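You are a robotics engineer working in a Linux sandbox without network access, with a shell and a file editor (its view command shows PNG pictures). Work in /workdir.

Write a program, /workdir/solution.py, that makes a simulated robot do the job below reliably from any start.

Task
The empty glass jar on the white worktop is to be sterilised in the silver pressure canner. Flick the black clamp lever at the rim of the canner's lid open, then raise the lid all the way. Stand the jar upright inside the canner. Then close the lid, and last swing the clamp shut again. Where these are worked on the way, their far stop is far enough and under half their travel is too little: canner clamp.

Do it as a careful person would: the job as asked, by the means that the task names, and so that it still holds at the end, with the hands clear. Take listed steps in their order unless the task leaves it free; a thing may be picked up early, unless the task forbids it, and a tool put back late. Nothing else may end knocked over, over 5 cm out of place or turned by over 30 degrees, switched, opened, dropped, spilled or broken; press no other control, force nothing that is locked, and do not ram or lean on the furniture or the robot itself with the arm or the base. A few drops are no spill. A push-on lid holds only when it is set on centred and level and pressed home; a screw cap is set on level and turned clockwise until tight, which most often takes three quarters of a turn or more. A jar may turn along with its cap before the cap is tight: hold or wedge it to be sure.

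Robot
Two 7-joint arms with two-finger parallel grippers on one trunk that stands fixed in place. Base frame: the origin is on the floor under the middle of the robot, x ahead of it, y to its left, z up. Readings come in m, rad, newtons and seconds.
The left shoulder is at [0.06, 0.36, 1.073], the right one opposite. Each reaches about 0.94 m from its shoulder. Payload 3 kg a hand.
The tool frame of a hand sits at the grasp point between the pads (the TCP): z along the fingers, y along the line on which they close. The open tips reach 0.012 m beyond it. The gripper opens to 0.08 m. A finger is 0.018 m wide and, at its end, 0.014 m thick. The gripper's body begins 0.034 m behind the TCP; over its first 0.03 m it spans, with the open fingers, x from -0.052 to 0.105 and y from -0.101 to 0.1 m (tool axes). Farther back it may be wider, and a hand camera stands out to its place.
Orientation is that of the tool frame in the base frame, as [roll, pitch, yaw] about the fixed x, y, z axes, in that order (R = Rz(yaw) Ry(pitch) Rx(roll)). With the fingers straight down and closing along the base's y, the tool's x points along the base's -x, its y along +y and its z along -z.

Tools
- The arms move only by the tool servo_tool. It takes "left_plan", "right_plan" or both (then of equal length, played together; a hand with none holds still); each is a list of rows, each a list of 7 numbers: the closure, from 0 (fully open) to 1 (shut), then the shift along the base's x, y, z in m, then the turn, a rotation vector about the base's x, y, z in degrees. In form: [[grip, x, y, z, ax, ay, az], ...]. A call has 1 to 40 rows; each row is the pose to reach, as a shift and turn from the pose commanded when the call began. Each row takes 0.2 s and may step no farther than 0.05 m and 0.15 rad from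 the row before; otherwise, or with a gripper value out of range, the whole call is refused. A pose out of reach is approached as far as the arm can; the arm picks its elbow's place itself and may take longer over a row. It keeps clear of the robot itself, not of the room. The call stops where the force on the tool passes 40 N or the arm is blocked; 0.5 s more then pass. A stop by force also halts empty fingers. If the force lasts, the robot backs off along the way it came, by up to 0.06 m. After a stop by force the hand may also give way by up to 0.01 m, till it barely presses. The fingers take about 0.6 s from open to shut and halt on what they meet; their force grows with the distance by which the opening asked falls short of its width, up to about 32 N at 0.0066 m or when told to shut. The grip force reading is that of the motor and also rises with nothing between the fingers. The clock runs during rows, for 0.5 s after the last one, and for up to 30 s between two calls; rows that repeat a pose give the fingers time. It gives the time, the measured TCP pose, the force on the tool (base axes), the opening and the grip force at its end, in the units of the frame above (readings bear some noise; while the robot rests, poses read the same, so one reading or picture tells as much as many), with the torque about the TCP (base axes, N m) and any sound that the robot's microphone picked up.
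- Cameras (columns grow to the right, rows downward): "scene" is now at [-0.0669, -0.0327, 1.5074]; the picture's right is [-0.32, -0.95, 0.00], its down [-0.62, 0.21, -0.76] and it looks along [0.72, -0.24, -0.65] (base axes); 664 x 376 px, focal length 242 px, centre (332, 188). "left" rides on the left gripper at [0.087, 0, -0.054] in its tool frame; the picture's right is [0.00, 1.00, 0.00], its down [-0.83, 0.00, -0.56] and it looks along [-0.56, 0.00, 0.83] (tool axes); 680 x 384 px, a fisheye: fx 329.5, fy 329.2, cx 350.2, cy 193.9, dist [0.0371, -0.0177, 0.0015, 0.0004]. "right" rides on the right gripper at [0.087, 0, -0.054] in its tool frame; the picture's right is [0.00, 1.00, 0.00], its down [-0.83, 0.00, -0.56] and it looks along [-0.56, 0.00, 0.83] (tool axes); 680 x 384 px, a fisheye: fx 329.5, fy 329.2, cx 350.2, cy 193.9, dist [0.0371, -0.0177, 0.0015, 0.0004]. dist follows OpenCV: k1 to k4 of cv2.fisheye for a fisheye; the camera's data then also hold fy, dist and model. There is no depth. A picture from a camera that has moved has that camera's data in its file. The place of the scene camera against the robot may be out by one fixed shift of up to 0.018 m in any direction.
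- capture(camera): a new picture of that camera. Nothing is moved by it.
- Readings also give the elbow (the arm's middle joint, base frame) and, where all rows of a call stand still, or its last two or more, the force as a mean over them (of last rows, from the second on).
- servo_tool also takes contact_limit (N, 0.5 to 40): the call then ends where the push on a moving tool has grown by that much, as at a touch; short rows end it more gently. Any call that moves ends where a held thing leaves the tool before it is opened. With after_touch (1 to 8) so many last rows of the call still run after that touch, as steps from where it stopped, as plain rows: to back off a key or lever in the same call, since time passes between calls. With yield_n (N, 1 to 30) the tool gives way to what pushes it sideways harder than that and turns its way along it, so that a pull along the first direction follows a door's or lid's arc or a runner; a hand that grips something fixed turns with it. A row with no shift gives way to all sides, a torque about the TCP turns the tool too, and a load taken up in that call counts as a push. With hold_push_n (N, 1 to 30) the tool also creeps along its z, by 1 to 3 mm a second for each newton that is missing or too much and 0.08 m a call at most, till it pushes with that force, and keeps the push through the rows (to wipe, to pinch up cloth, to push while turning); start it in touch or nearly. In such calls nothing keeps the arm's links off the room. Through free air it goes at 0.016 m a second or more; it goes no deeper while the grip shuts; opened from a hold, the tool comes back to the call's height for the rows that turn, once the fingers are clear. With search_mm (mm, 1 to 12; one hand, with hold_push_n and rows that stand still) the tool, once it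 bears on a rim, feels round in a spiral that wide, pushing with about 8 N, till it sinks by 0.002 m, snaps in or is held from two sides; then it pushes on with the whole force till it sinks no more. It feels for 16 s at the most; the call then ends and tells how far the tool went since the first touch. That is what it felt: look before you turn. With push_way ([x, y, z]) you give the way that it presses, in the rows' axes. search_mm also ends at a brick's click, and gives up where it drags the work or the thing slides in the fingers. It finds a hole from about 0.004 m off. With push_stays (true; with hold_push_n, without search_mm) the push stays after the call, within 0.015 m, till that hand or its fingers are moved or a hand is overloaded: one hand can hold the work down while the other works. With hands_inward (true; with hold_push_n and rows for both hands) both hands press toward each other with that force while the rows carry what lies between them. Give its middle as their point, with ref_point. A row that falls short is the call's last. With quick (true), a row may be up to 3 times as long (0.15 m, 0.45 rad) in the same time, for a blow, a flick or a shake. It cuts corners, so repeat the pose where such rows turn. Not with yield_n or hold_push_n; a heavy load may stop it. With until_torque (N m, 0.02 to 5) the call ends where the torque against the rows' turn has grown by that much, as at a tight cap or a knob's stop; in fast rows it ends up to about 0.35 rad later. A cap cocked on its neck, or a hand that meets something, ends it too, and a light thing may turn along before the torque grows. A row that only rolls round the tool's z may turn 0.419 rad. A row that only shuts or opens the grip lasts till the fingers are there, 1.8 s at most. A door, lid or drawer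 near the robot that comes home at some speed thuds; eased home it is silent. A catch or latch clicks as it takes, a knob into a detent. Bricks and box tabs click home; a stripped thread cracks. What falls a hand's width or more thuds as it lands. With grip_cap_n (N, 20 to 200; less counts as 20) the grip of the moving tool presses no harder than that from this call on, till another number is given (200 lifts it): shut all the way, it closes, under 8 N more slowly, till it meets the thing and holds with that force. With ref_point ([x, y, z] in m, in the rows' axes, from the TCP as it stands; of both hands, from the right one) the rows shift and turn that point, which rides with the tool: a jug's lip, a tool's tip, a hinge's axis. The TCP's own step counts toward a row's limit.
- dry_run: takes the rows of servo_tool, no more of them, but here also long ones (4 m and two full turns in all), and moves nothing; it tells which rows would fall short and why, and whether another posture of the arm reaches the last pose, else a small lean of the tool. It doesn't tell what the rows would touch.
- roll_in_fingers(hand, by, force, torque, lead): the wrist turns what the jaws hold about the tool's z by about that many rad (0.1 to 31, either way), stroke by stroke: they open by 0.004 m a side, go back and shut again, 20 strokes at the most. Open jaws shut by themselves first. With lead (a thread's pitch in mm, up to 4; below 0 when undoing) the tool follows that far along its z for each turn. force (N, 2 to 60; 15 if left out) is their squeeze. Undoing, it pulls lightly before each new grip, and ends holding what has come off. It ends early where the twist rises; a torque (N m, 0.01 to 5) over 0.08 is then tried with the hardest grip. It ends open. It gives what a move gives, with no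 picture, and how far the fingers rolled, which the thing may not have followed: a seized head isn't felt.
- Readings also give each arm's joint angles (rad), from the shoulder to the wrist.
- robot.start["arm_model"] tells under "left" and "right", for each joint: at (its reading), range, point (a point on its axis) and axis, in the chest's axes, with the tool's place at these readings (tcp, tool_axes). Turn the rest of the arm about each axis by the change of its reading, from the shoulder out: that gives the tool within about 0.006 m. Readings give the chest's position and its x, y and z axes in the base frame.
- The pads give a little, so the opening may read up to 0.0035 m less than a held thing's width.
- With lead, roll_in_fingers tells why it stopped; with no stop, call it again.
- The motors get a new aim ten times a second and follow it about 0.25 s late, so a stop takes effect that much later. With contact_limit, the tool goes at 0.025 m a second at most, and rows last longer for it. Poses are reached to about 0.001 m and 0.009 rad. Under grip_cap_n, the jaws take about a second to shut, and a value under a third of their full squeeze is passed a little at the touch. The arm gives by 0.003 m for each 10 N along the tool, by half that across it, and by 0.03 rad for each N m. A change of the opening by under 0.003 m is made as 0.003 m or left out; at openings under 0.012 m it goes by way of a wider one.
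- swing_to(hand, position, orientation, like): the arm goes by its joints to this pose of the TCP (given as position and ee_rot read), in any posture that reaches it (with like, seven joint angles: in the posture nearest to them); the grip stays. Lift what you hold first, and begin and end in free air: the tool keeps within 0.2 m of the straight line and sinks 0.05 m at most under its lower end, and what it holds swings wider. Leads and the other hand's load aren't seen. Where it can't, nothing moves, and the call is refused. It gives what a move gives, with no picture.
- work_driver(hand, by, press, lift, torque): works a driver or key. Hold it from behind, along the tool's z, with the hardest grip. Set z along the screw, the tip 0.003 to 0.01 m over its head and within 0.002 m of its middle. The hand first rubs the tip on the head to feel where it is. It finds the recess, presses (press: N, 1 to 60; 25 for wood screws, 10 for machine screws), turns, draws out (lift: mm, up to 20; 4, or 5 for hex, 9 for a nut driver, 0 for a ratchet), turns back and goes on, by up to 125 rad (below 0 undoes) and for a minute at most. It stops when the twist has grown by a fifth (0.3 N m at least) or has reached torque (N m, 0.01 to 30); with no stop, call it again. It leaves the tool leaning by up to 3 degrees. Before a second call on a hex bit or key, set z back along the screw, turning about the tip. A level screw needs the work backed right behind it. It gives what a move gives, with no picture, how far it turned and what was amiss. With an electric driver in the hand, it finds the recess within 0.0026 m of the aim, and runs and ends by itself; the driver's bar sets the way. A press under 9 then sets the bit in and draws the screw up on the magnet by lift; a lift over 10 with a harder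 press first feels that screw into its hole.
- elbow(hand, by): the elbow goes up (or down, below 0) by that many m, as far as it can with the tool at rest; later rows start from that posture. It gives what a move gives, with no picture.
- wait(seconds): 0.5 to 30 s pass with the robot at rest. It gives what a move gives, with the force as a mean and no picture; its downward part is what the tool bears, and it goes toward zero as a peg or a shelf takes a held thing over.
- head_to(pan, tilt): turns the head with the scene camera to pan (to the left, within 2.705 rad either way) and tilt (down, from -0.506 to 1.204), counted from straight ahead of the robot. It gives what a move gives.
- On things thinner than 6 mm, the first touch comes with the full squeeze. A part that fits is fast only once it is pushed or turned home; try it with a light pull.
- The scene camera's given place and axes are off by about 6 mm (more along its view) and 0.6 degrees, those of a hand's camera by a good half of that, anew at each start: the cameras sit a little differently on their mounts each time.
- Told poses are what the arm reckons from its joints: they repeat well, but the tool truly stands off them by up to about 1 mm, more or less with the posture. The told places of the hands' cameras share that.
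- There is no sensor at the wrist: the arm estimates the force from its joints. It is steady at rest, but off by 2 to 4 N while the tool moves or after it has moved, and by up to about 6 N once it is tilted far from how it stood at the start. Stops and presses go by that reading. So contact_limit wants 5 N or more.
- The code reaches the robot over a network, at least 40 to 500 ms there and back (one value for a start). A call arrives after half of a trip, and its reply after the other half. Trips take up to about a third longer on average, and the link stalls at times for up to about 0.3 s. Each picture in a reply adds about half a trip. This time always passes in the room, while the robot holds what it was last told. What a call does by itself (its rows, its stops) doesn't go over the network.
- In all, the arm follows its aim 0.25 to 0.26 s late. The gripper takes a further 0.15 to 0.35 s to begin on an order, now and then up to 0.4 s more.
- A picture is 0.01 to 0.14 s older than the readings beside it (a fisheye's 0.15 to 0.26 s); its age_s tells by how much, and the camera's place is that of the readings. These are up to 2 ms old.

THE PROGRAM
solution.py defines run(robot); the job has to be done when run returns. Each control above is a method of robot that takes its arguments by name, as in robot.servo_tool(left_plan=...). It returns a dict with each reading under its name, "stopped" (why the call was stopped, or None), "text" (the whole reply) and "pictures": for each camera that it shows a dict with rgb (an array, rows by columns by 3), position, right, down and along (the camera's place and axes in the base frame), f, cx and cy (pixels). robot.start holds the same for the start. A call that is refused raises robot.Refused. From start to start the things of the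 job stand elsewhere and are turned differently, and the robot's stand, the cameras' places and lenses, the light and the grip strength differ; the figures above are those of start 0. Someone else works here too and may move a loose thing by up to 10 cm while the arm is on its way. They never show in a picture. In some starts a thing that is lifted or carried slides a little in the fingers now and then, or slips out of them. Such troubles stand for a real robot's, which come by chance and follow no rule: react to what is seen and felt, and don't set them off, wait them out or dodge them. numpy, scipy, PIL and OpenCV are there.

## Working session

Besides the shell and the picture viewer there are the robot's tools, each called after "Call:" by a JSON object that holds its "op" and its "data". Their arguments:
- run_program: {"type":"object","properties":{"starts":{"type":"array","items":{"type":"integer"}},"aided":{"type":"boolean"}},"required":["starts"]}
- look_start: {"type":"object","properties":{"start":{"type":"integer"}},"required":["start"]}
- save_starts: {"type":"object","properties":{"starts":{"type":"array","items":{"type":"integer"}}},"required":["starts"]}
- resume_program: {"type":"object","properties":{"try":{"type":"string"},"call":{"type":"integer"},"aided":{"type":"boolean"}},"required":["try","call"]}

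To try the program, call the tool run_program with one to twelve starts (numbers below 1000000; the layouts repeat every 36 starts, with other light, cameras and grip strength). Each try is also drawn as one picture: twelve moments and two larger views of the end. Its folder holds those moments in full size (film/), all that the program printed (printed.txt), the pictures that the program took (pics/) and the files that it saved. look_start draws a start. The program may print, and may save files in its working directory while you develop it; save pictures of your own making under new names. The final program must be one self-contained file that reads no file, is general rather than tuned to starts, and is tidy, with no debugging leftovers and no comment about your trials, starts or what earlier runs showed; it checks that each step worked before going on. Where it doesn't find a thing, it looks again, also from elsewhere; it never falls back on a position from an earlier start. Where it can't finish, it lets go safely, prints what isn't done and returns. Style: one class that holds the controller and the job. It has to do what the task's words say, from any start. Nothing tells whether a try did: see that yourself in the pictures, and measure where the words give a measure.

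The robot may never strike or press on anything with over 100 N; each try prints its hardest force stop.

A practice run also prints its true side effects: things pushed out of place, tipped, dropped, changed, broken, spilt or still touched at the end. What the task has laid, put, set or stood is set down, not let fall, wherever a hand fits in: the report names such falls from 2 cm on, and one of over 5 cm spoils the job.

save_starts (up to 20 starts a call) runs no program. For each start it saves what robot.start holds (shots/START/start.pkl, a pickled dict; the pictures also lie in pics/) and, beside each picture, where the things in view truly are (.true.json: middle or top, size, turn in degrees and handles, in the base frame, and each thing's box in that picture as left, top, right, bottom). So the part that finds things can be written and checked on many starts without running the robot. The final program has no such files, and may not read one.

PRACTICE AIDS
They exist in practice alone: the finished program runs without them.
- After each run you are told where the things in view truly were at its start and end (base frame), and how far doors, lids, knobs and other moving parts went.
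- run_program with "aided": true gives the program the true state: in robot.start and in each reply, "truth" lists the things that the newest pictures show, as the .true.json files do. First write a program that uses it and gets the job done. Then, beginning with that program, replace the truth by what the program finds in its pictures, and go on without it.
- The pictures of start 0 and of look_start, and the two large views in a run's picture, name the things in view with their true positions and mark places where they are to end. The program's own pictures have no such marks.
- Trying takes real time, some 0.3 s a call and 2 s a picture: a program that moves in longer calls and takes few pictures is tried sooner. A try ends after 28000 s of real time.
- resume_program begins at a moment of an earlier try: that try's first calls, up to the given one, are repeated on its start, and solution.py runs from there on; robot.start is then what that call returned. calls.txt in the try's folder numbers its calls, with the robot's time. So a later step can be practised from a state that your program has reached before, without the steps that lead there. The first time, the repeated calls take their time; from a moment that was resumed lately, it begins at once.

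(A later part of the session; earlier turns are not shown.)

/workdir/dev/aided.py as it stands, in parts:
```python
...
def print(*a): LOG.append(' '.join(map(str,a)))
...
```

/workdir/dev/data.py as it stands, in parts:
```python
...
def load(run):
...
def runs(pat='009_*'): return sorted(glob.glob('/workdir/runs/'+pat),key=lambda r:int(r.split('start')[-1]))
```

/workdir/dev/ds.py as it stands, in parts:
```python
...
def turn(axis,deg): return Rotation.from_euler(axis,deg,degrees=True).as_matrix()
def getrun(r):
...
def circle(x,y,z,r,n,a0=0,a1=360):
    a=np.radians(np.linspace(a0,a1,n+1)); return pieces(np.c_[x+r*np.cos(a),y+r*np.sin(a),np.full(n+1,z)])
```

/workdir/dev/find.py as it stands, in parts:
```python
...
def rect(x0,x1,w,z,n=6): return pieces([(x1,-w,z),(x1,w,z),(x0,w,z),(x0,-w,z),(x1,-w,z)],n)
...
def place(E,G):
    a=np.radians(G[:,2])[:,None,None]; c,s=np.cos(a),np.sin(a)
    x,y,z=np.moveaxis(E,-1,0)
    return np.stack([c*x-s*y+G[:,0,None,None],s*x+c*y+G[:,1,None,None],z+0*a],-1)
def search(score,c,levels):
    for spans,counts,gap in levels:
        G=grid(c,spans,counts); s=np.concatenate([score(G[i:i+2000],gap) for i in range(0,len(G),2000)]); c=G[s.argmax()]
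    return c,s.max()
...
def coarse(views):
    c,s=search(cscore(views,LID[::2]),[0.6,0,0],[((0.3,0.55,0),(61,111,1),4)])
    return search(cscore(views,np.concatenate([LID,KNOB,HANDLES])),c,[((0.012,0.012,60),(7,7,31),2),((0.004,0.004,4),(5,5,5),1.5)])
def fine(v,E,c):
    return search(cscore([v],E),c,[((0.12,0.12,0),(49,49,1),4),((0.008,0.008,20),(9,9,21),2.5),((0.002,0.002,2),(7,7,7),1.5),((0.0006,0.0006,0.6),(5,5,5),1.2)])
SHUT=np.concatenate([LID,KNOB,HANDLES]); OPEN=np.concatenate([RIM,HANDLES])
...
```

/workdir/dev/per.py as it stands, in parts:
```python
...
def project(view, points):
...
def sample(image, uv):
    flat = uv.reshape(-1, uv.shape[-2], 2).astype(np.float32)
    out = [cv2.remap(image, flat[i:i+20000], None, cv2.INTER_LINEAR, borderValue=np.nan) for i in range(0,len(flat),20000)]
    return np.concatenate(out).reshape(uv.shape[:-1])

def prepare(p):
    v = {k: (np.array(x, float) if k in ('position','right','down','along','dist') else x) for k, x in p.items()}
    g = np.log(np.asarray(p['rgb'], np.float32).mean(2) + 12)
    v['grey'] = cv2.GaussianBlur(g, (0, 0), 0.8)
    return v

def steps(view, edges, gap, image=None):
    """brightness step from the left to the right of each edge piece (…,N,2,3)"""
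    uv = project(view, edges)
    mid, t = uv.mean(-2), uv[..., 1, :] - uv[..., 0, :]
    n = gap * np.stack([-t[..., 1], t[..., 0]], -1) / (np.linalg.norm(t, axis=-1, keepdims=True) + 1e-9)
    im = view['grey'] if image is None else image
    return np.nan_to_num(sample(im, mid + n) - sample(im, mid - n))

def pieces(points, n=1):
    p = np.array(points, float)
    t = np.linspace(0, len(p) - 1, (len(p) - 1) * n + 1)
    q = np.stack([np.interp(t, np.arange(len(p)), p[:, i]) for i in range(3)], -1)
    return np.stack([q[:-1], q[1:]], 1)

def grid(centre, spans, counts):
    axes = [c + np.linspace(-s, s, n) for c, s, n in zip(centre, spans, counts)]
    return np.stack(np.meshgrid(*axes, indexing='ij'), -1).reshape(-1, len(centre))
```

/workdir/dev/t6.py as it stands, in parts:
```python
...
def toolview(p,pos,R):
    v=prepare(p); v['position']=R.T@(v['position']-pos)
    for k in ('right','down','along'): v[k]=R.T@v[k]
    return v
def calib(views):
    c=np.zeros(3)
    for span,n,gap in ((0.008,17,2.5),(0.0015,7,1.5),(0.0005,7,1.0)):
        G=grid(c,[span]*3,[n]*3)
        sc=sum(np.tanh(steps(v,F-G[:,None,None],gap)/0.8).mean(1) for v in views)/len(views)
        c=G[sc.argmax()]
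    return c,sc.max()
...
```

```bash
cd /workdir/dev; cat > t12.py <<'E'
from find import *
import json,time
np.set_printoptions(precision=1,suppress=True,linewidth=200)
def start(s):
    st=pickle.load(open(f'../shots/{s}/start.pkl','rb')); V={}; T={}
    for h in ('left','right'):
        R=Rotation.from_euler('xyz',st[h+'_ee_rot']).as_matrix()
        c,_=t6.calib([t6.toolview(st['pictures'][h],np.array(st[h+'_position']),R)])
        V[h]=prepare(st['pictures'][h]); V[h]['position']+=R@c
    V['scene']=prepare(st['pictures']['scene'])
    for c in V:
        d=json.load(open(f'../shots/{s}/pics/000_{c}.true.json')); d=d if isinstance(d,list) else d.get('things',d)
        for t in d: T.setdefault(t['name'],t)
    return V,T
if __name__=='__main__':
  for s in range(36):
    V,T=start(s); C=np.array(T['canner lid']['centre'][:2]); o=[]
    for vs in (['left','right'],['left'],['right'],['scene']):
        c,sc=coarse([V[k] for k in vs]); o+=[np.r_[(c[:2]-C)*1000,c[2]],f'{sc:.2f}']
    print(s,*o)
E
time python t12.py
```

```text
0 [-2. -4.  0.] 0.64 [ 2. -6.  0.] 0.71 [-4. -2.  0.] 0.68 [ 270. -126.  -48.] 0.27
1 [-2. -3.  0.] 0.59 [-2. -3.  0.] 0.71 [-4. -1.  2.] 0.53 [ 298. -319.  -46.] 0.29
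2 [-4. -0.  2.] 0.58 [-6. -0.  0.] 0.73 [-2. -2.  2.] 0.54 [254. -68. -44.] 0.26
3 [ 1. -2.  0.] 0.62 [-1. -0.  0.] 0.75 [-1. -2.  2.] 0.52 [289.  -2. -28.] 0.27
4 [-5.  0.  0.] 0.69 [-5.  0.  0.] 0.76 [-5.  2.  2.] 0.63 [ 315. -172.  -48.] 0.31
5 [ 2. -1.  0.] 0.67 [ 2. -1.  0.] 0.74 [ 2. -1.  0.] 0.60 [ 250. -115.  -50.] 0.30
6 [-4.  0.  0.] 0.62 [-8.  2.  0.] 0.77 [242. 136. -30.] 0.26 [246. -50. -52.] 0.30
7 [-4. -0.  0.] 0.69 [-2. -0.  0.] 0.79 [-8.  2.  0.] 0.67 [ 2. 14.  0.] 0.67
8 [ 0. -0.  0.] 0.62 [ 0. -0.  0.] 0.68 [-2. -0.  0.] 0.60 [244. -58. -42.] 0.31
9 [ 0. -2.  0.] 0.64 [ 0. -2.  0.] 0.78 [0. 2. 0.] 0.55 [ 284. -306.   62.] 0.24
10 [ 1. -0.  0.] 0.62 [ 1. -0.  0.] 0.71 [225.  56.  50.] 0.31 [ 175. -144.  -34.] 0.29
11 [ 294. -159.  -60.] 0.21 [-2.  1.  0.] 0.63 [ 270. -143.   56.] 0.24 [ 290. -365.  -48.] 0.31
12 [-4. -3.  0.] 0.57 [-4. -5.  0.] 0.72 [234. -69.   6.] 0.21 [ 234. -211.  -38.] 0.28
13 [-1. -0.  0.] 0.63 [ 1. -0.  0.] 0.71 [245.  20.  20.] 0.23 [25.  6.  2.] 0.66
14 [-2.  2.  0.] 0.68 [-2.  2.  0.] 0.79 [ 238. -454.   16.] 0.23 [ 280. -120.  -20.] 0.35
15 [-2. -1.  0.] 0.69 [-2. -1.  0.] 0.80 [ 0. -1.  0.] 0.60 [284. -59. -42.] 0.26
16 [ 1. -2.  0.] 0.65 [-1. -2.  0.] 0.73 [253. -10. -24.] 0.29 [ 273. -170.   -2.] 0.30
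17 [ 0. -0.  0.] 0.62 [ 0. -2. -2.] 0.80 [272. -74. -34.] 0.32 [ 284. -212.  -38.] 0.30
18 [ 0. -2. -2.] 0.56 [ 2. -2.  0.] 0.73 [-6. -0.  0.] 0.69 [276. -44. -42.] 0.29
19 [0. 1. 0.] 0.58 [0. 1. 0.] 0.63 [ 212. -837.   -2.] 0.24 [-4. -1.  0.] 0.65
20 [-2. -2.  0.] 0.55 [-4. -4. -2.] 0.67 [ 308. -168.   22.] 0.25 [-4. -2.  0.] 0.63
21 [0. 1. 0.] 0.56 [-2. -1.  0.] 0.64 [0. 1. 0.] 0.53 [264. -93. -50.] 0.29
22 [ 0. -1.  0.] 0.61 [ 0. -1. -2.] 0.68 [-2.  1.  2.] 0.59 [294. -35.  -2.] 0.26
23 [-4. -0.  0.] 0.68 [-6. -0.  0.] 0.72 [ 232. -306.   26.] 0.20 [274. 100. -24.] 0.27
24 [2. 0. 0.] 0.63 [2. 0. 0.] 0.76 [-2. -4.  2.] 0.55 [ 286. -226.  -48.] 0.24
25 [ 2. -2.  0.] 0.63 [-2. -2.  0.] 0.76 [246. -16.  22.] 0.25 [ 246. -174.   12.] 0.31
26 [-2. -2.  0.] 0.60 [-2. -2.  0.] 0.67 [ 298. -498.   14.] 0.26 [ 254. -326.  -52.] 0.31
27 [ 0. -0.  0.] 0.65 [ 2. -0.  0.] 0.75 [-2.  4.  0.] 0.62 [ 278. -112.  -44.] 0.34
28 [ 0. -3.  0.] 0.68 [-2. -3.  0.] 0.81 [ 0. -3.  0.] 0.57 [ 284. -327.  -52.] 0.27
29 [ 2. -0.  0.] 0.56 [ 2. -2.  0.] 0.78 [302. -56.  -6.] 0.32 [262. -58. -20.] 0.30
30 [ 0. -1.  0.] 0.70 [0. 1. 0.] 0.80 [-2. -3.  0.] 0.68 [ 278. -103.  -42.] 0.28
31 [-2. -3.  0.] 0.64 [-2. -3.  0.] 0.76 [0. 1. 0.] 0.54 [ 222. -173.  -50.] 0.28
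32 [-2.  1.  0.] 0.58 [-4. -1.  0.] 0.72 [0. 3. 2.] 0.58 [ 244. -333.  -50.] 0.32
33 [2. 1. 0.] 0.55 [ 2. -1.  0.] 0.63 [-2.  1.  0.] 0.54 [ 282. -111.  -46.] 0.24
34 [ 4. -1.  0.] 0.62 [ 6. -3.  0.] 0.70 [ 236. -105.  -50.] 0.28 [ 258. -109.    4.] 0.28
35 [0. 2. 0.] 0.67 [0. 2. 0.] 0.73 [-2.  2.  0.] 0.60 [ 292. -196.  -50.] 0.25
real	0m40.150s
user	0m34.267s
sys	0m3.159s
```

```bash
cd /workdir/dev; cat > t13.py <<'E'
from find import *
from scipy.optimize import minimize
np.set_printoptions(precision=1,suppress=True,linewidth=200)
X=[]
for r in data.runs():
    for x in getrun(r):
        if x['name'] in('shut','unclamped','closed','end') and x['fresh'] and x['lid']<1:
            x['c'],_=fine(x['v'],SHUT,np.r_[x['C'][:2],0]); X.append(x)
def model(a):
    b0,b1,bw,bz0,bz1,wl,ww,wz,px=np.array(a)/1000
    return np.concatenate([rect(b0,b1,bw,bz0),rect(b0,b1,bw,bz1),rect(-wl,wl,ww,bz1),rect(-wl,wl,ww,wz)]),px
def sc(x,E,px,ang,gap,k):
    c=x['c']; W=c[:2]+turn('z',c[2])[:2,:2]@[px,0]
    G=np.c_[np.tile(W,(len(ang),1)),c[2]+np.array(ang)]
    return np.tanh(steps(x['v'],place(E,G),gap)/k).mean(1)
a=np.array([-8,30,6.3,1084,1092,18,4,1111,-131.])
def f(a):
    E,px=model(a); return -np.mean([sc(x,E,px,[x['clamp']],1.2,1.5)[0] for x in X])
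r=minimize(f,a,method='Nelder-Mead',options=dict(xatol=0.03,fatol=1e-5,maxfev=900,initial_simplex=np.vstack([a,a+0.5*np.eye(len(a))]))); print(r.x,r.fun,f(a))
A=np.arange(-20,111,1.)
for aa in (a,r.x):
  E,px=model(aa)
  for gap,k in ((1.5,1.5),(2.5,1.5),(2,3)):
    print(gap,k,np.array([A[sc(x,E,px,A,gap,k).argmax()]-x['clamp'] for x in X]).astype(int))
# mask version
def corners(x0,x1,w,z0,z1): return np.array([(x,y,z) for x in (x0,x1) for y in(-w,w) for z in (z0,z1)])
B=np.array([corners(-0.008,0.030,0.0063,1.084,1.092),corners(-0.018,0.018,0.004,1.092,1.111)])
def mk(x):
    c=x['c']; W=c[:2]+turn('z',c[2])[:2,:2]@[-0.131,0]; out=[]; g=x['v']['grey']
    for uv in project(x['v'],place(B,np.c_[np.tile(W,(len(A),1)),c[2]+A])):
        m=np.zeros(g.shape,np.uint8)
        for u in uv: cv2.fillConvexPoly(m,cv2.convexHull(np.round(u*16).astype(np.int32)),1,shift=4)
        out.append(cv2.mean(g,m)[0])
    return A[np.argmin(out)]
print(np.array([mk(x)-x['clamp'] for x in X]).astype(int))
print(np.array([x['clamp'] for x in X]).astype(int))
E
time python t13.py
```

```text
[  -6.5   31.4    7.  1086.2 1087.4   18.7    2.9 1111.9 -129.5] -0.21236789226531982 -0.13245821
1.5 1.5 [ 1  0 -1 -4 -4 -1  0  1  1  1 -1  2  0  3 -1  3 -2  0  0  0  0  0 -1  0  1  0  0  0]
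2.5 1.5 [-1 -2 -1 -2 -1 -1 -2 -1 -1 -1 -1  0 -1  0 -1  1 -1 -1  1  0  2 -1  0 -1 -1  1  0 -1]
2 3 [ 0  0 -1 -3 -4 -1 -1  0  1  0 -1  0  0  2 -1  1 -1  0  0  0  0  0 -1 -1 -1  0  0  0]
1.5 1.5 [ 1  0 -1 -2 -2 -1  0  0  0  1 -1  1  0  2 -1  1  1  0 -1  0 -1  0 -1  0  1  0  0  0]
2.5 1.5 [ 1  0  0 -1 -2 -1  0  0  0  1 -1  0  0  0 -1  1  1  0  0  0 -1  0 -1  0  0  0  0  0]
2 3 [ 0  0 -1 -2 -2 -1  0  0  0  1 -1  0  0  1 -1  1  1  0  0  0 -1  0 -1  0  1  0  0  0]
[ 1 -1 -1 -4 -4 -2 -1 -3 -3  0 -2  0  0 -1 -1 -1 -2  0  0 -2 -1 -1  1 -2 -2  0 -1 -2]
[ 0 90  0 90 90  0  0 90 90  0  0 90  0 90  0 90 90  0  0 90  0 90  0 84 84  7  0 83]
real	0m17.997s
user	0m16.488s
sys	0m1.296s
```

```bash
cd /workdir/dev; cat > t14.py <<'E'
from find import *
from t12 import start
np.set_printoptions(precision=2,suppress=True,linewidth=220)
# mean signed step on candidate contours, jar frame with +x towards the camera
S=[]
for s in range(0,36,2):
    V,T=start(s); S.append(('start',V['right'],np.array(T['cream jar']['centre'])))
for r in data.runs():
    for x in getrun(r):
        if x['jar'] and x['jar']['tilt']==0 and abs(x['jar']['centre'][2]-0.959)<0.002 and x['cam']!='scene':
            J=np.array(x['jar']['centre']); d=np.linalg.norm(x['v']['position']-J)
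            if x['name']=='jar_wide' or (x['name']=='survey' and x['cam']=='right'): S.append(('wide',x['v'],J))
            if x['name']=='jar_near' and d<0.2: S.append(('near',x['v'],J))
        if x['name']=='placed' and x['jar'] and abs(x['jar']['centre'][2]-0.965)<0.003: S.append(('placed',x['v'],np.array(x['jar']['centre'])))
for kind in('start','wide','near','placed'):
    X=[(v,J) for k,v,J in S if k==kind]; print('==',kind,len(X))
    def ev(E,gap=1.5):
        o=[]
        for v,J in X:
            d=v['position']-J; e=E(np.hypot(*d[:2])) if callable(E) else E
            o.append(np.tanh(steps(v,place(e,np.array([[*J[:2],np.degrees(np.arctan2(d[1],d[0]))]]))+[0,0,J[2]-0.959],gap)/0.1)[0])
        return np.array(o)
    R=np.arange(0.024,0.043,0.001); print('r   ',R*1000)
    for nm,z,a0,a1 in(('base',0.902,-60,60),('rim near',1.018,-50,50),('rim side',1.018,60,120),('rim side',1.018,240,300),('rim far',1.018,130,230)):
        print(f'{nm:9s}',np.array([ev(circle(0,0,z,r,12,a0,a1)).mean() for r in R]))
    def side(r,z0,z1):
        def E(d):
            a=np.arccos(min(r/d,1)); x,y=r*np.cos(a),r*np.sin(a)
            return np.concatenate([pieces([(x,y,z0),(x,y,z1)],6),pieces([(x,-y,z1),(x,-y,z0)],6)])
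        return E
    for z0,z1 in ((0.905,0.93),(0.93,0.96),(0.96,0.99)):
        print(f'side {z0:.2f}',np.array([ev(side(r,z0,z1)).mean() for r in R]))
    print('side abs ',np.array([abs(ev(side(r,0.905,0.99))).mean() for r in R]))
E
time python t14.py
```

```text
== start 18
r    [24. 25. 26. 27. 28. 29. 30. 31. 32. 33. 34. 35. 36. 37. 38. 39. 40. 41. 42.]
base      [ 0.37  0.18 -0.06 -0.31 -0.49 -0.59 -0.61 -0.52 -0.28 -0.01  0.25  0.56  0.83  0.95  0.97  0.96  0.93  0.88  0.8 ]
rim near  [ 0.03 -0.01 -0.08 -0.17 -0.27 -0.33 -0.33 -0.27 -0.17 -0.06  0.01  0.03  0.03  0.02  0.02  0.06  0.13  0.19  0.24]
rim side  [ 0.29  0.24  0.13 -0.04 -0.24 -0.46 -0.61 -0.68 -0.61 -0.38 -0.05  0.34  0.62  0.73  0.76  0.73  0.62  0.5   0.42]
rim side  [-0.11 -0.36 -0.59 -0.74 -0.7  -0.56 -0.33  0.01  0.36  0.58  0.74  0.81  0.8   0.72  0.57  0.4   0.26  0.16  0.08]
rim far   [-0.06 -0.09 -0.09 -0.07 -0.04  0.04  0.15  0.29  0.43  0.55  0.64  0.7   0.68  0.59  0.47  0.33  0.2   0.11  0.04]
side 0.91 [ 0.44  0.54  0.63  0.71  0.74  0.74  0.7   0.65  0.57  0.39  0.17 -0.01 -0.06 -0.06  0.04  0.21  0.35  0.47  0.57]
side 0.93 [ 0.17  0.21  0.29  0.37  0.47  0.58  0.71  0.81  0.89  0.93  0.93  0.88  0.79  0.61  0.38  0.15 -0.   -0.07 -0.08]
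side 0.96 [ 0.01  0.07  0.14  0.24  0.35  0.47  0.61  0.73  0.81  0.86  0.87  0.87  0.82  0.71  0.55  0.35  0.17  0.02 -0.08]
side abs  [0.58 0.61 0.64 0.68 0.72 0.76 0.8  0.86 0.86 0.87 0.89 0.86 0.84 0.79 0.72 0.69 0.67 0.63 0.58]
== wide 30
r    [24. 25. 26. 27. 28. 29. 30. 31. 32. 33. 34. 35. 36. 37. 38. 39. 40. 41. 42.]
base      [ 0.53  0.36  0.18 -0.06 -0.33 -0.55 -0.59 -0.43 -0.28  0.03  0.38  0.64  0.82  0.92  0.93  0.88  0.79  0.65  0.52]
rim near  [ 0.13  0.13  0.11  0.05 -0.08 -0.25 -0.34 -0.3  -0.18 -0.    0.15  0.18  0.14  0.09  0.09  0.13  0.21  0.29  0.32]
rim side  [ 0.3   0.32  0.28  0.14 -0.09 -0.41 -0.69 -0.8  -0.57 -0.24  0.15  0.43  0.46  0.35  0.21  0.13  0.08  0.07  0.07]
rim side  [ 0.26  0.11 -0.09 -0.26 -0.46 -0.69 -0.77 -0.63 -0.2   0.25  0.61  0.62  0.56  0.43  0.25  0.14  0.09  0.05  0.01]
rim far   [-0.07 -0.08 -0.13 -0.2  -0.25 -0.27 -0.24 -0.14  0.    0.13  0.23  0.29  0.3   0.25  0.17  0.07  0.   -0.02 -0.01]
side 0.91 [ 0.29  0.42  0.56  0.69  0.78  0.78  0.74  0.63  0.38  0.09 -0.19 -0.36 -0.33 -0.18  0.07  0.35  0.54  0.64  0.61]
side 0.93 [ 0.05  0.07  0.12  0.2   0.31  0.42  0.53  0.63  0.73  0.79  0.77  0.69  0.54  0.31  0.09 -0.1  -0.17 -0.13 -0.07]
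side 0.96 [-0.12 -0.1  -0.03  0.08  0.2   0.3   0.42  0.52  0.63  0.67  0.66  0.59  0.56  0.51  0.34  0.11 -0.16 -0.27 -0.27]
side abs  [0.51 0.52 0.55 0.6  0.65 0.68 0.73 0.78 0.8  0.85 0.83 0.83 0.82 0.8  0.78 0.76 0.72 0.64 0.51]
== near 11
r    [24. 25. 26. 27. 28. 29. 30. 31. 32. 33. 34. 35. 36. 37. 38. 39. 40. 41. 42.]
base      [ 0.67  0.66  0.54  0.15 -0.21 -0.48 -0.58 -0.47 -0.33 -0.17 -0.05  0.08  0.41  0.68  0.68  0.55  0.38  0.2   0.15]
rim near  [ 0.02 -0.   -0.03 -0.08 -0.28 -0.53 -0.71 -0.51 -0.11  0.18  0.17  0.05 -0.22 -0.03  0.12  0.19  0.22  0.1   0.01]
rim side  [ 0.16  0.09 -0.03 -0.04  0.01 -0.22 -0.48 -0.61 -0.3   0.49  0.42  0.13 -0.02 -0.08 -0.14 -0.13 -0.13 -0.13 -0.13]
rim side  [ 0.03  0.01 -0.02 -0.08 -0.09 -0.14 -0.28 -0.52 -0.41 -0.03  0.59  0.73  0.48  0.11  0.   -0.02 -0.02 -0.   -0.01]
rim far   [-0.2  -0.01  0.2   0.07 -0.3  -0.11  0.16 -0.15 -0.5  -0.45 -0.15  0.24  0.24  0.16  0.   -0.2  -0.2  -0.2  -0.2 ]
side 0.91 [ 0.04  0.16  0.2   0.19  0.27  0.34  0.33  0.41  0.53  0.48  0.2  -0.37 -0.66 -0.29  0.47  0.68  0.52  0.14 -0.05]
side 0.93 [ 0.02  0.09  0.14  0.13  0.1  -0.03 -0.02  0.13  0.25  0.42  0.66  0.74  0.46 -0.18 -0.29  0.11  0.32  0.08 -0.01]
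side 0.96 [-0.21 -0.23 -0.1  -0.02  0.06  0.04  0.12  0.13  0.29  0.18  0.04  0.14  0.44  0.57  0.39  0.13 -0.01 -0.02 -0.02]
side abs  [0.4  0.46 0.51 0.51 0.49 0.49 0.49 0.57 0.59 0.64 0.63 0.7  0.75 0.76 0.73 0.61 0.43 0.15 0.08]
== placed 6
r    [24. 25. 26. 27. 28. 29. 30. 31. 32. 33. 34. 35. 36. 37. 38. 39. 40. 41. 42.]
base      [ 0.59  0.56  0.44  0.15 -0.22 -0.54 -0.58 -0.52 -0.39 -0.26 -0.17 -0.07  0.11  0.11  0.09  0.06 -0.01  0.    0.03]
rim near  [ 0.11  0.12  0.16  0.14  0.09 -0.25 -0.05  0.17  0.23  0.42  0.26 -0.19 -0.54 -0.04  0.12 -0.07  0.03  0.1   0.11]
rim side  [ 0.34  0.24  0.11  0.03 -0.01 -0.15 -0.74 -0.65  0.07  0.61 -0.05 -0.13 -0.12  0.02  0.07  0.11  0.08  0.08  0.06]
rim side  [ 0.42  0.39  0.23  0.09  0.08 -0.01 -0.12 -0.61 -0.76 -0.52 -0.03 -0.71 -0.83 -0.26 -0.05 -0.09 -0.13 -0.12 -0.14]
rim far   [-0.33  0.23  0.4   0.19  0.02  0.33  0.09 -0.61 -0.69 -0.32 -0.27 -0.64 -0.92 -0.93 -0.7  -0.46 -0.31 -0.35 -0.37]
side 0.91 [ 0.47  0.46  0.48  0.55  0.61  0.63  0.67  0.69  0.69  0.55  0.16 -0.38 -0.76 -0.61 -0.39 -0.27 -0.23 -0.12  0.01]
side 0.93 [ 0.18  0.15  0.12  0.03  0.01  0.15  0.31  0.47  0.58  0.77  0.86  0.8   0.43 -0.28 -0.71 -0.57 -0.38 -0.12  0.03]
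side 0.96 [-0.12 -0.01  0.04  0.15  0.12  0.1   0.21  0.43  0.59  0.55  0.32  0.22  0.51  0.39 -0.27 -0.74 -0.54 -0.1   0.03]
side abs  [0.57 0.56 0.58 0.6  0.61 0.61 0.63 0.62 0.7  0.68 0.68 0.78 0.79 0.82 0.86 0.82 0.62 0.24 0.08]
real	0m15.691s
user	0m13.424s
sys	0m1.295s
```

```bash
cd /workdir/dev; sed -i "s/flat = uv.reshape(-1, uv.shape\[-2\], 2).astype(np.float32)/flat = uv.reshape(-1, uv.shape[-2], 2).astype(np.float32) - 0.5/" per.py; python t10.py; cat > t15.py <<'E'
from find import *
from t12 import start
np.set_printoptions(precision=2,suppress=True,linewidth=220)
def back(E): return E[:,::-1]
def wall(r,z0,z1,n): 
    E=pieces([(0,r,z0),(0,r,z1)],n); return np.concatenate([E,back(E)*[1,-1,1]])
RINGS_IN=np.concatenate([back(circle(0,0,1.018,0.0305,16,-125,125)),back(circle(0,0,0.902,0.030,6,-55,55))])
RINGS_OUT=np.concatenate([circle(0,0,0.902,0.0375,10,-70,70),circle(0,0,1.018,0.0348,14,60,300)])
WALL=np.concatenate([wall(0.0345,0.935,0.985,5),wall(0.030,0.908,0.928,2)])
def jar_edges(v,G,lift):
    d=v['position'][:2]-G; az=np.degrees(np.arctan2(d[:,1],d[:,0])); lean=np.degrees(np.arcsin(np.minimum(0.035/np.hypot(*d.T),1)))
    n=WALL[WALL[:,0,1]>0]; m=WALL[WALL[:,0,1]<0]
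    inner=np.concatenate([place(RINGS_IN,np.c_[G,az]),place(n,np.c_[G,az-lean]),place(m,np.c_[G,az+lean])],1)
    return inner+[0,0,lift],place(RINGS_OUT,np.c_[G,az])+[0,0,lift]
def jscore(v,lift=0,k=0.1):
    def f(G,gap):
        i,o=jar_edges(v,G,lift); i=np.tanh(steps(v,i,gap)/k); o=np.tanh(steps(v,o,gap)/k)
        return np.concatenate([i,abs(o) if lift else o],1).mean(1)
    return f
def dense(f,c,span,step,gap):
    G=grid(c,span,[int(2*s/step)+1 for s in span]); return G,np.concatenate([f(G[i:i+3000],gap) for i in range(0,len(G),3000)])
if __name__=='__main__':
  S=[]
  for s in range(0,36,3):
    V,T=start(s); S.append((f'start{s}',V['right'],np.array(T['cream jar']['centre'])))
  for r in data.runs():
    for x in getrun(r):
        if x['jar'] and x['jar']['tilt']==0 and x['cam']!='scene':
            J=np.array(x['jar']['centre']); d=np.linalg.norm(x['v']['position']-J)
            if abs(J[2]-0.959)<0.002 and (x['name']=='jar_wide' or (x['name']=='survey' and x['cam']=='right') or (x['name']=='jar_near' and d<0.2)): S.append((x['name']+r[-7:],x['v'],J))
            if x['name'] in('placed','open_jar') and abs(J[2]-0.965)<0.003: S.append((x['name']+r[-7:],x['v'],J))
  for nm,v,J in sorted(S,key=lambda s:s[0]):
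    lift=0.006 if J[2]>0.962 else 0
    f=jscore(v,lift); near='near' in nm or lift
    G,s=dense(f,J[:2]+0.0007,(0.07,0.07) if near else (0.2,0.3),0.0015 if near else 0.003,2)
    d=np.linalg.norm(G-J[:2],axis=1); b=G[s.argmax()]
    c,sc=search(f,b,[((0.003,0.003),(13,13),1.5)])
    print(f'{nm:18s} best {s.max():.2f} fine {sc:.2f} err',(c-J[:2])*1000,f'false>6mm {s[d>0.006].max():.2f} >30mm {s[d>0.03].max():.2f}')
E
time python t15.py
```

```text
[   0.13   -0.09    0.38  117.47 1079.     17.47 1110.    109.99   28.36  140.58  149.31 1040.65    5.33] -0.35837307572364807
[   0.17   -0.02    0.19  117.35 1079.54   17.27 1110.39  110.07   28.49  140.16  149.1  1040.98    5.25] -0.23588009178638458
[   0.17   -0.02    0.19  117.35 1079.54   17.27 1110.39  110.07   28.49  140.16  149.1  1040.98    5.25] -0.23588009178638458
jar_near_start1    best 0.67 fine 0.67 err [-0.55 -0.55] false>6mm 0.25 >30mm 0.25
jar_near_start4    best 0.62 fine 0.61 err [0.45 1.95] false>6mm 0.25 >30mm 0.23
jar_near_start7    best 0.71 fine 0.73 err [-0.55  0.45] false>6mm 0.27 >30mm 0.20
jar_nearstart22    best 0.61 fine 0.62 err [-1.05  1.45] false>6mm 0.23 >30mm 0.23
jar_nearstart25    best 0.72 fine 0.70 err [-2.06  0.95] false>6mm 0.21 >30mm 0.21
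jar_nearstart25    best 0.73 fine 0.70 err [-1.56  0.95] false>6mm 0.20 >30mm 0.20
jar_nearstart25    best 0.67 fine 0.66 err [-2.06  0.95] false>6mm 0.22 >30mm 0.22
jar_nearstart30    best 0.35 fine 0.40 err [0.45 0.95] false>6mm 0.28 >30mm 0.28
jar_nearstart32    best 0.78 fine 0.76 err [ 0.45 -0.55] false>6mm 0.27 >30mm 0.22
jar_nearstart32    best 0.41 fine 0.39 err [-1.56 -0.55] false>6mm 0.20 >30mm 0.19
jar_nearstart32    best 0.75 fine 0.76 err [-0.56 -0.05] false>6mm 0.20 >30mm 0.20
jar_wide_start1    best 0.92 fine 0.89 err [-1.3 -2.3] false>6mm 0.38 >30mm 0.38
jar_wide_start4    best 0.80 fine 0.82 err [-0.3  0.7] false>6mm 0.36 >30mm 0.36
jar_wide_start7    best 0.86 fine 0.91 err [-1.3  1.7] false>6mm 0.40 >30mm 0.40
jar_widestart10    best 0.74 fine 0.80 err [1.7 0.2] false>6mm 0.38 >30mm 0.38
jar_widestart11    best 0.92 fine 0.96 err [0.7 0.7] false>6mm 0.36 >30mm 0.36
jar_widestart11    best 0.89 fine 0.95 err [0.2 0.7] false>6mm 0.36 >30mm 0.36
jar_widestart11    best 0.89 fine 0.95 err [0.2 0.7] false>6mm 0.36 >30mm 0.36
jar_widestart11    best 0.89 fine 0.95 err [0.2 0.7] false>6mm 0.35 >30mm 0.35
jar_widestart22    best 0.86 fine 0.85 err [2.2 0.7] false>6mm 0.41 >30mm 0.41
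jar_widestart25    best 0.73 fine 0.81 err [ 2.2 -0.8] false>6mm 0.32 >30mm 0.32
jar_widestart25    best 0.67 fine 0.76 err [ 1.7 -1.3] false>6mm 0.39 >30mm 0.39
jar_widestart25    best 0.70 fine 0.79 err [ 1.7 -0.8] false>6mm 0.37 >30mm 0.37
jar_widestart25    best 0.70 fine 0.78 err [ 1.7 -1.3] false>6mm 0.38 >30mm 0.38
jar_widestart28    best 0.45 fine 0.49 err [ 2.2 -1.8] false>6mm 0.39 >30mm 0.39
jar_widestart28    best 0.42 fine 0.47 err [-0.3 -1.3] false>6mm 0.38 >30mm 0.38
jar_widestart28    best 0.46 fine 0.53 err [-0.3 -1.8] false>6mm 0.40 >30mm 0.40
jar_widestart28    best 0.46 fine 0.51 err [ 0.7 -2.3] false>6mm 0.40 >30mm 0.40
jar_widestart30    best 0.59 fine 0.68 err [-2.3 -0.3] false>6mm 0.42 >30mm 0.42
jar_widestart32    best 0.83 fine 0.86 err [0.2 1.2] false>6mm 0.38 >30mm 0.34
jar_widestart32    best 0.73 fine 0.82 err [-2.3 -0.3] false>6mm 0.32 >30mm 0.32
open_jar_start1    best 0.78 fine 0.78 err [-4.07 -1.06] false>6mm 0.69 >30mm 0.50
open_jar_start4    best 0.83 fine 0.81 err [-3.56  0.45] false>6mm 0.65 >30mm 0.48
open_jar_start7    best 0.76 fine 0.73 err [-2.06 -0.55] false>6mm 0.53 >30mm 0.48
open_jarstart22    best 0.75 fine 0.73 err [-0.06 -1.06] false>6mm 0.55 >30mm 0.47
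open_jarstart30    best 0.75 fine 0.72 err [-1.56  1.45] false>6mm 0.62 >30mm 0.48
open_jarstart32    best 0.84 fine 0.80 err [-5.07 -0.05] false>6mm 0.81 >30mm 0.48
placed_start1      best 0.66 fine 0.66 err [-1.06  0.94] false>6mm 0.40 >30mm 0.39
placed_start4      best 0.69 fine 0.67 err [ 0.96 -1.05] false>6mm 0.45 >30mm 0.34
placed_start7      best 0.76 fine 0.77 err [-0.55  0.95] false>6mm 0.44 >30mm 0.37
placedstart22      best 0.64 fine 0.64 err [-1.05  0.95] false>6mm 0.35 >30mm 0.35
placedstart30      best 0.68 fine 0.65 err [-1.06  0.95] false>6mm 0.40 >30mm 0.35
placedstart32      best 0.73 fine 0.67 err [-1.56  0.45] false>6mm 0.44 >30mm 0.38
start0             best 0.82 fine 0.88 err [-2.31 -0.3 ] false>6mm 0.59 >30mm 0.46
start12            best 0.85 fine 0.88 err [-2.31  0.7 ] false>6mm 0.53 >30mm 0.36
start15            best 0.84 fine 0.85 err [-0.3 -0.3] false>6mm 0.44 >30mm 0.44
start18            best 0.81 fine 0.84 err [-1.8  1.7] false>6mm 0.52 >30mm 0.47
start21            best 0.83 fine 0.84 err [2.2 1.2] false>6mm 0.45 >30mm 0.40
start24            best 0.81 fine 0.86 err [ 1.2 -1.3] false>6mm 0.41 >30mm 0.41
start27            best 0.81 fine 0.85 err [-0.3  3.7] false>6mm 0.62 >30mm 0.46
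start3             best 0.59 fine 0.59 err [4.21 0.2 ] false>6mm 0.41 >30mm 0.41
start30            best 0.66 fine 0.68 err [-0.8 -2.3] false>6mm 0.47 >30mm 0.35
start33            best 0.55 fine 0.67 err [-0.3  0.2] false>6mm 0.42 >30mm 0.42
start6             best 0.78 fine 0.80 err [ 3.2 -1.3] false>6mm 0.40 >30mm 0.40
start9             best 0.82 fine 0.86 err [0.2 0.2] false>6mm 0.42 >30mm 0.37
survey_start1      best 0.83 fine 0.88 err [-0.8 -0.8] false>6mm 0.43 >30mm 0.43
survey_start4      best 0.79 fine 0.84 err [-0.8 -0.3] false>6mm 0.36 >30mm 0.36
survey_start7      best 0.51 fine 0.56 err [-3.81  3.2 ] false>6mm 0.49 >30mm 0.49
surveystart10      best 0.87 fine 0.93 err [ 0.7 -1.3] false>6mm 0.39 >30mm 0.39
surveystart11      best 0.88 fine 0.93 err [ 0.2 -0.3] false>6mm 0.45 >30mm 0.38
surveystart22      best 0.84 fine 0.86 err [ 4.71 -0.3 ] false>6mm 0.48 >30mm 0.44
surveystart25      best 0.42 fine 0.46 err [ 8.73 -0.3 ] false>6mm 0.42 >30mm 0.42
surveystart28      best 0.36 fine 0.41 err [ 5.72 -2.3 ] false>6mm 0.36 >30mm 0.35
surveystart30      best 0.59 fine 0.66 err [-1.8 -0.3] false>6mm 0.43 >30mm 0.43
surveystart32      best 0.58 fine 0.62 err [1.7 0.7] false>6mm 0.44 >30mm 0.32
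real	0m39.402s
user	0m33.790s
sys	0m1.492s
```

```bash
cd /workdir/dev; cat > t16.py <<'E'
from t15 import *
from PIL import Image
tiles=[]
for s,n,cam_,i in ((28,'jar_wide',None,0),(28,'survey','right',0),(25,'survey','right',0),(7,'survey','right',0),(30,'jar_near',None,0),(32,'jar_near',None,1),(30,'jar_wide',None,0),(32,'open_jar',None,0)):
    x=[x for x in getrun(f'/workdir/runs/009_start{s}') if x['name']==n and (cam_ is None or x['cam']==cam_)][i]
    v=x['v']; J=np.array(x['jar']['centre']); hw=130 if 'near' in n else 70
    u=project(v,J+[0,0,0.02]).astype(int)
    im=cv2.getRectSubPix(v['rgb'],(2*hw,2*hw),(float(u[0]),float(u[1]))); k=340/(2*hw); im=cv2.resize(im,(340,340),interpolation=cv2.INTER_CUBIC)
    tiles.append(im)
Image.fromarray(np.vstack([np.hstack(tiles[i:i+4]) for i in (0,4)])).save('/tmp/m.png')
E
python t16.py
```

```text
(no output)
```

View /tmp/m.png

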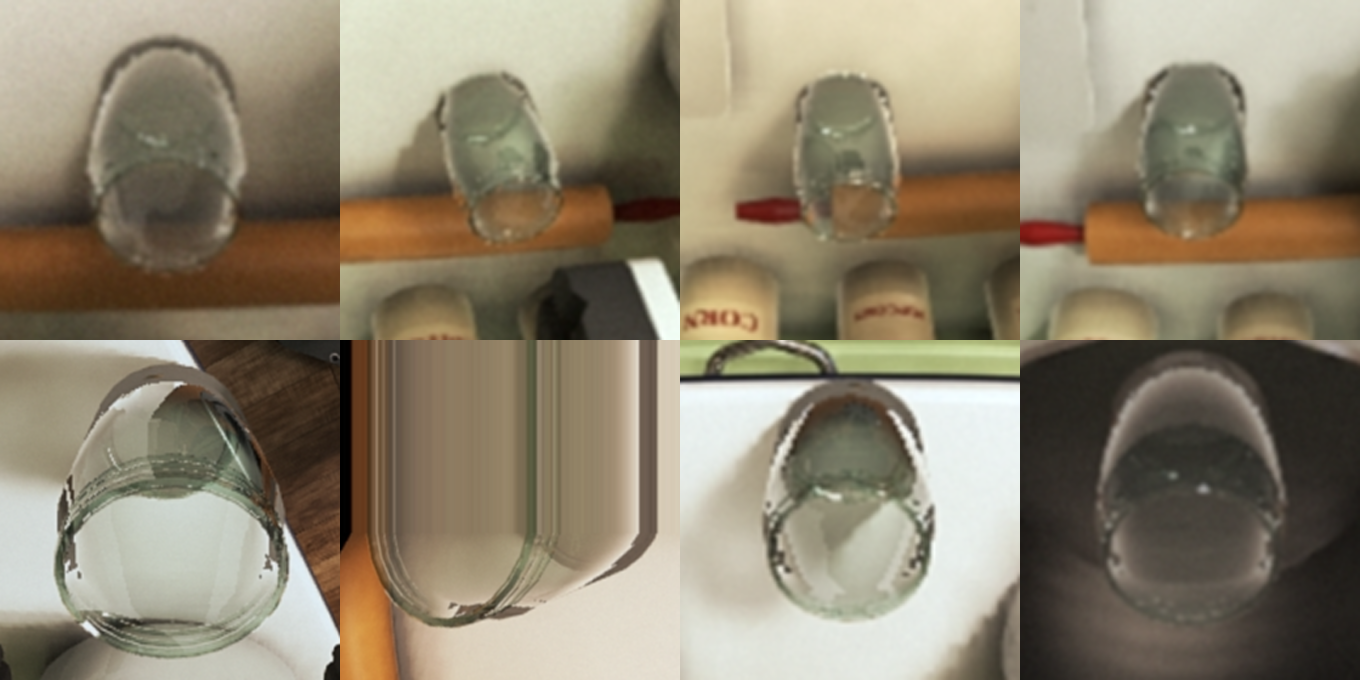

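```bash
cd /workdir/dev; cat > t17.py <<'E'
from t15 import *
import sys
def field(v,sig=1.5,eps=0.012):
    L=cv2.GaussianBlur(np.log(v['rgb'].astype(np.float32)+12),(0,0),0.8)
    gx,gy=cv2.Sobel(L,-1,1,0,scale=1/8),cv2.Sobel(L,-1,0,1,scale=1/8)
    a,b,t=[cv2.GaussianBlur(x.mean(2),(0,0),sig) for x in (gx*gx-gy*gy,2*gx*gy,gx*gx+gy*gy)]
    v['A'],v['B']=a/(t+eps**2),b/(t+eps**2)
    v['green']=cv2.GaussianBlur(L[...,1]-L[...,0],(0,0),1.5)
def aligned(v,E):
    uv=project(v,E); mid,t=uv.mean(-2),uv[...,1,:]-uv[...,0,:]; a=2*np.arctan2(t[...,1],t[...,0])
    return -np.nan_to_num(sample(v['A'],mid)*np.cos(a)+sample(v['B'],mid)*np.sin(a))
OR=np.concatenate([circle(0,0,1.016,0.0325,28),circle(0,0,0.902,0.035,12,-80,80)])
OW=wall(0.0365,0.915,0.995,7)
def outline(v,G,lift):
    d=v['position'][:2]-G; az=np.degrees(np.arctan2(d[:,1],d[:,0])); lean=np.degrees(np.arcsin(np.minimum(0.035/np.hypot(*d.T),1)))
    n=OW[OW[:,0,1]>0]; m=OW[OW[:,0,1]<0]
    return np.concatenate([place(OR,np.c_[G,az]),place(n,np.c_[G,az-lean]),place(m,np.c_[G,az+lean])],1)+[0,0,lift]
def sets():
  S=[]
  for s in range(0,36,3):
    V,T=start(s); S.append((f'start{s}',V['right'],np.array(T['cream jar']['centre'])))
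  for r in data.runs():
    seen=set()
    for x in getrun(r):
        if x['jar'] and x['jar']['tilt']==0 and x['cam']!='scene':
            J=np.array(x['jar']['centre']); d=np.linalg.norm(x['v']['position']-J); key=(x['name'],x['cam'],tuple(J))
            if key in seen: continue
            seen.add(key)
            if abs(J[2]-0.959)<0.002 and (x['name']=='jar_wide' or (x['name']=='survey' and x['cam']=='right') or (x['name']=='jar_near' and d<0.2)): S.append((x['name']+r[-7:],x['v'],J))
            if x['name'] in('placed','open_jar') and abs(J[2]-0.965)<0.003: S.append((x['name']+r[-7:],x['v'],J))
  return sorted(S,key=lambda s:s[0])
if __name__=='__main__':
  for nm,v,J in sets():
    lift=0.006 if J[2]>0.962 else 0; field(v)
    near='near' in nm or lift
    a=((0.07,0.07),0.0015) if near else ((0.2,0.3),0.003)
    G,s1=dense(jscore(v,lift),J[:2]+0.0007,*a,2)
    G,s2=dense(lambda G,gap:aligned(v,outline(v,G,lift)).mean(1),J[:2]+0.0007,*a,2)
    d=np.linalg.norm(G-J[:2],axis=1); o=f'{nm:18s}'
    for s in (s1,s2,(s1+s2)/2):
        o+=f' | {s[d<0.008].max():.2f} vs {s[d>0.02].max():.2f} err {d[s.argmax()]*1000:3.0f}'
    print(o)
E
time python t17.py
```

```text
jar_near_start1    | 0.67 vs 0.25 err   0 | 0.77 vs 0.29 err   4 | 0.70 vs 0.20 err   0
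jar_near_start4    | 0.62 vs 0.25 err   2 | 0.80 vs 0.34 err   4 | 0.65 vs 0.26 err   2
jar_near_start7    | 0.71 vs 0.27 err   0 | 0.79 vs 0.33 err   5 | 0.69 vs 0.25 err   0
jar_nearstart22    | 0.61 vs 0.23 err   1 | 0.75 vs 0.36 err   4 | 0.63 vs 0.22 err   2
jar_nearstart30    | 0.35 vs 0.28 err   0 | 0.73 vs 0.47 err   3 | 0.52 vs 0.27 err   0
jar_nearstart32    | 0.78 vs 0.22 err   0 | 0.79 vs 0.31 err   3 | 0.68 vs 0.21 err   0
jar_nearstart32    | 0.41 vs 0.19 err   2 | 0.39 vs 0.27 err   1 | 0.38 vs 0.17 err   2
jar_nearstart32    | 0.75 vs 0.20 err   2 | 0.78 vs 0.28 err   3 | 0.74 vs 0.19 err   2
jar_wide_start1    | 0.92 vs 0.38 err   2 | 0.74 vs 0.43 err   2 | 0.80 vs 0.40 err   2
jar_wide_start4    | 0.80 vs 0.36 err   1 | 0.70 vs 0.41 err   2 | 0.73 vs 0.28 err   2
jar_wide_start7    | 0.86 vs 0.40 err   1 | 0.76 vs 0.44 err   4 | 0.79 vs 0.36 err   1
jar_widestart10    | 0.74 vs 0.38 err   2 | 0.72 vs 0.42 err   1 | 0.71 vs 0.31 err   2
jar_widestart11    | 0.92 vs 0.36 err   2 | 0.78 vs 0.35 err   3 | 0.84 vs 0.28 err   2
jar_widestart22    | 0.86 vs 0.41 err   2 | 0.71 vs 0.41 err   5 | 0.77 vs 0.37 err   2
jar_widestart25    | 0.73 vs 0.32 err   3 | 0.72 vs 0.44 err   6 | 0.71 vs 0.33 err   3
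jar_widestart25    | 0.67 vs 0.39 err   3 | 0.69 vs 0.48 err   6 | 0.67 vs 0.37 err   3
jar_widestart28    | 0.45 vs 0.39 err   3 | 0.75 vs 0.39 err   2 | 0.59 vs 0.33 err   3
jar_widestart30    | 0.59 vs 0.42 err   2 | 0.72 vs 0.40 err   2 | 0.62 vs 0.38 err   2
jar_widestart32    | 0.83 vs 0.34 err   2 | 0.73 vs 0.37 err   2 | 0.78 vs 0.29 err   2
jar_widestart32    | 0.73 vs 0.32 err   1 | 0.68 vs 0.40 err   2 | 0.70 vs 0.29 err   1
open_jar_start1    | 0.78 vs 0.50 err   5 | 0.65 vs 0.56 err   3 | 0.70 vs 0.41 err   5
open_jar_start4    | 0.83 vs 0.48 err   3 | 0.69 vs 0.57 err   1 | 0.74 vs 0.41 err   3
open_jar_start7    | 0.76 vs 0.48 err   3 | 0.65 vs 0.52 err   1 | 0.68 vs 0.40 err   2
open_jarstart22    | 0.75 vs 0.47 err   2 | 0.71 vs 0.50 err   1 | 0.72 vs 0.38 err   0
open_jarstart30    | 0.75 vs 0.48 err   2 | 0.66 vs 0.55 err   3 | 0.70 vs 0.39 err   3
open_jarstart32    | 0.84 vs 0.51 err   5 | 0.73 vs 0.61 err   2 | 0.75 vs 0.39 err   5
placed_start1      | 0.66 vs 0.39 err   2 | 0.79 vs 0.35 err   2 | 0.70 vs 0.31 err   2
placed_start4      | 0.69 vs 0.34 err   3 | 0.79 vs 0.29 err   4 | 0.71 vs 0.27 err   1
placed_start7      | 0.76 vs 0.37 err   1 | 0.81 vs 0.32 err   5 | 0.77 vs 0.28 err   1
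placedstart22      | 0.64 vs 0.35 err   1 | 0.76 vs 0.30 err   2 | 0.69 vs 0.28 err   2
placedstart30      | 0.68 vs 0.35 err   2 | 0.75 vs 0.29 err   2 | 0.69 vs 0.29 err   2
placedstart32      | 0.73 vs 0.38 err   2 | 0.78 vs 0.33 err   3 | 0.75 vs 0.28 err   2
start0             | 0.82 vs 0.46 err   4 | 0.68 vs 0.42 err   6 | 0.74 vs 0.32 err   4
start12            | 0.85 vs 0.36 err   4 | 0.70 vs 0.43 err   5 | 0.76 vs 0.33 err   4
start15            | 0.84 vs 0.44 err   1 | 0.70 vs 0.44 err   3 | 0.75 vs 0.41 err   1
start18            | 0.81 vs 0.47 err   1 | 0.60 vs 0.44 err   4 | 0.70 vs 0.29 err   1
start21            | 0.83 vs 0.40 err   2 | 0.71 vs 0.52 err   4 | 0.75 vs 0.39 err   2
start24            | 0.81 vs 0.41 err   3 | 0.70 vs 0.43 err   6 | 0.75 vs 0.37 err   3
start27            | 0.81 vs 0.46 err   4 | 0.65 vs 0.45 err   6 | 0.73 vs 0.31 err   4
start3             | 0.59 vs 0.41 err   5 | 0.72 vs 0.41 err   4 | 0.65 vs 0.31 err   5
start30            | 0.66 vs 0.35 err   2 | 0.66 vs 0.44 err   2 | 0.64 vs 0.37 err   2
start33            | 0.55 vs 0.42 err   1 | 0.72 vs 0.49 err   4 | 0.63 vs 0.33 err   1
start6             | 0.78 vs 0.40 err   3 | 0.66 vs 0.43 err   5 | 0.70 vs 0.33 err   3
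start9             | 0.82 vs 0.42 err   1 | 0.67 vs 0.50 err   2 | 0.74 vs 0.40 err   1
survey_start1      | 0.83 vs 0.43 err   1 | 0.71 vs 0.49 err   1 | 0.77 vs 0.36 err   1
survey_start4      | 0.79 vs 0.36 err   1 | 0.66 vs 0.40 err   2 | 0.72 vs 0.33 err   1
survey_start7      | 0.51 vs 0.49 err   5 | 0.57 vs 0.44 err   4 | 0.53 vs 0.38 err   5
surveystart10      | 0.87 vs 0.39 err   3 | 0.74 vs 0.45 err   5 | 0.80 vs 0.31 err   3
surveystart11      | 0.88 vs 0.38 err   2 | 0.73 vs 0.38 err   5 | 0.79 vs 0.33 err   2
surveystart22      | 0.84 vs 0.44 err   5 | 0.70 vs 0.44 err   8 | 0.77 vs 0.36 err   6
surveystart25      | 0.33 vs 0.42 err  11 | 0.47 vs 0.46 err   6 | 0.40 vs 0.33 err  11
surveystart28      | 0.30 vs 0.35 err   9 | 0.59 vs 0.40 err   9 | 0.44 vs 0.34 err   9
surveystart30      | 0.59 vs 0.43 err   1 | 0.77 vs 0.44 err   2 | 0.67 vs 0.38 err   1
surveystart32      | 0.58 vs 0.32 err   2 | 0.59 vs 0.33 err   1 | 0.58 vs 0.25 err   2
real	0m52.321s
user	0m48.466s
sys	0m3.277s
```

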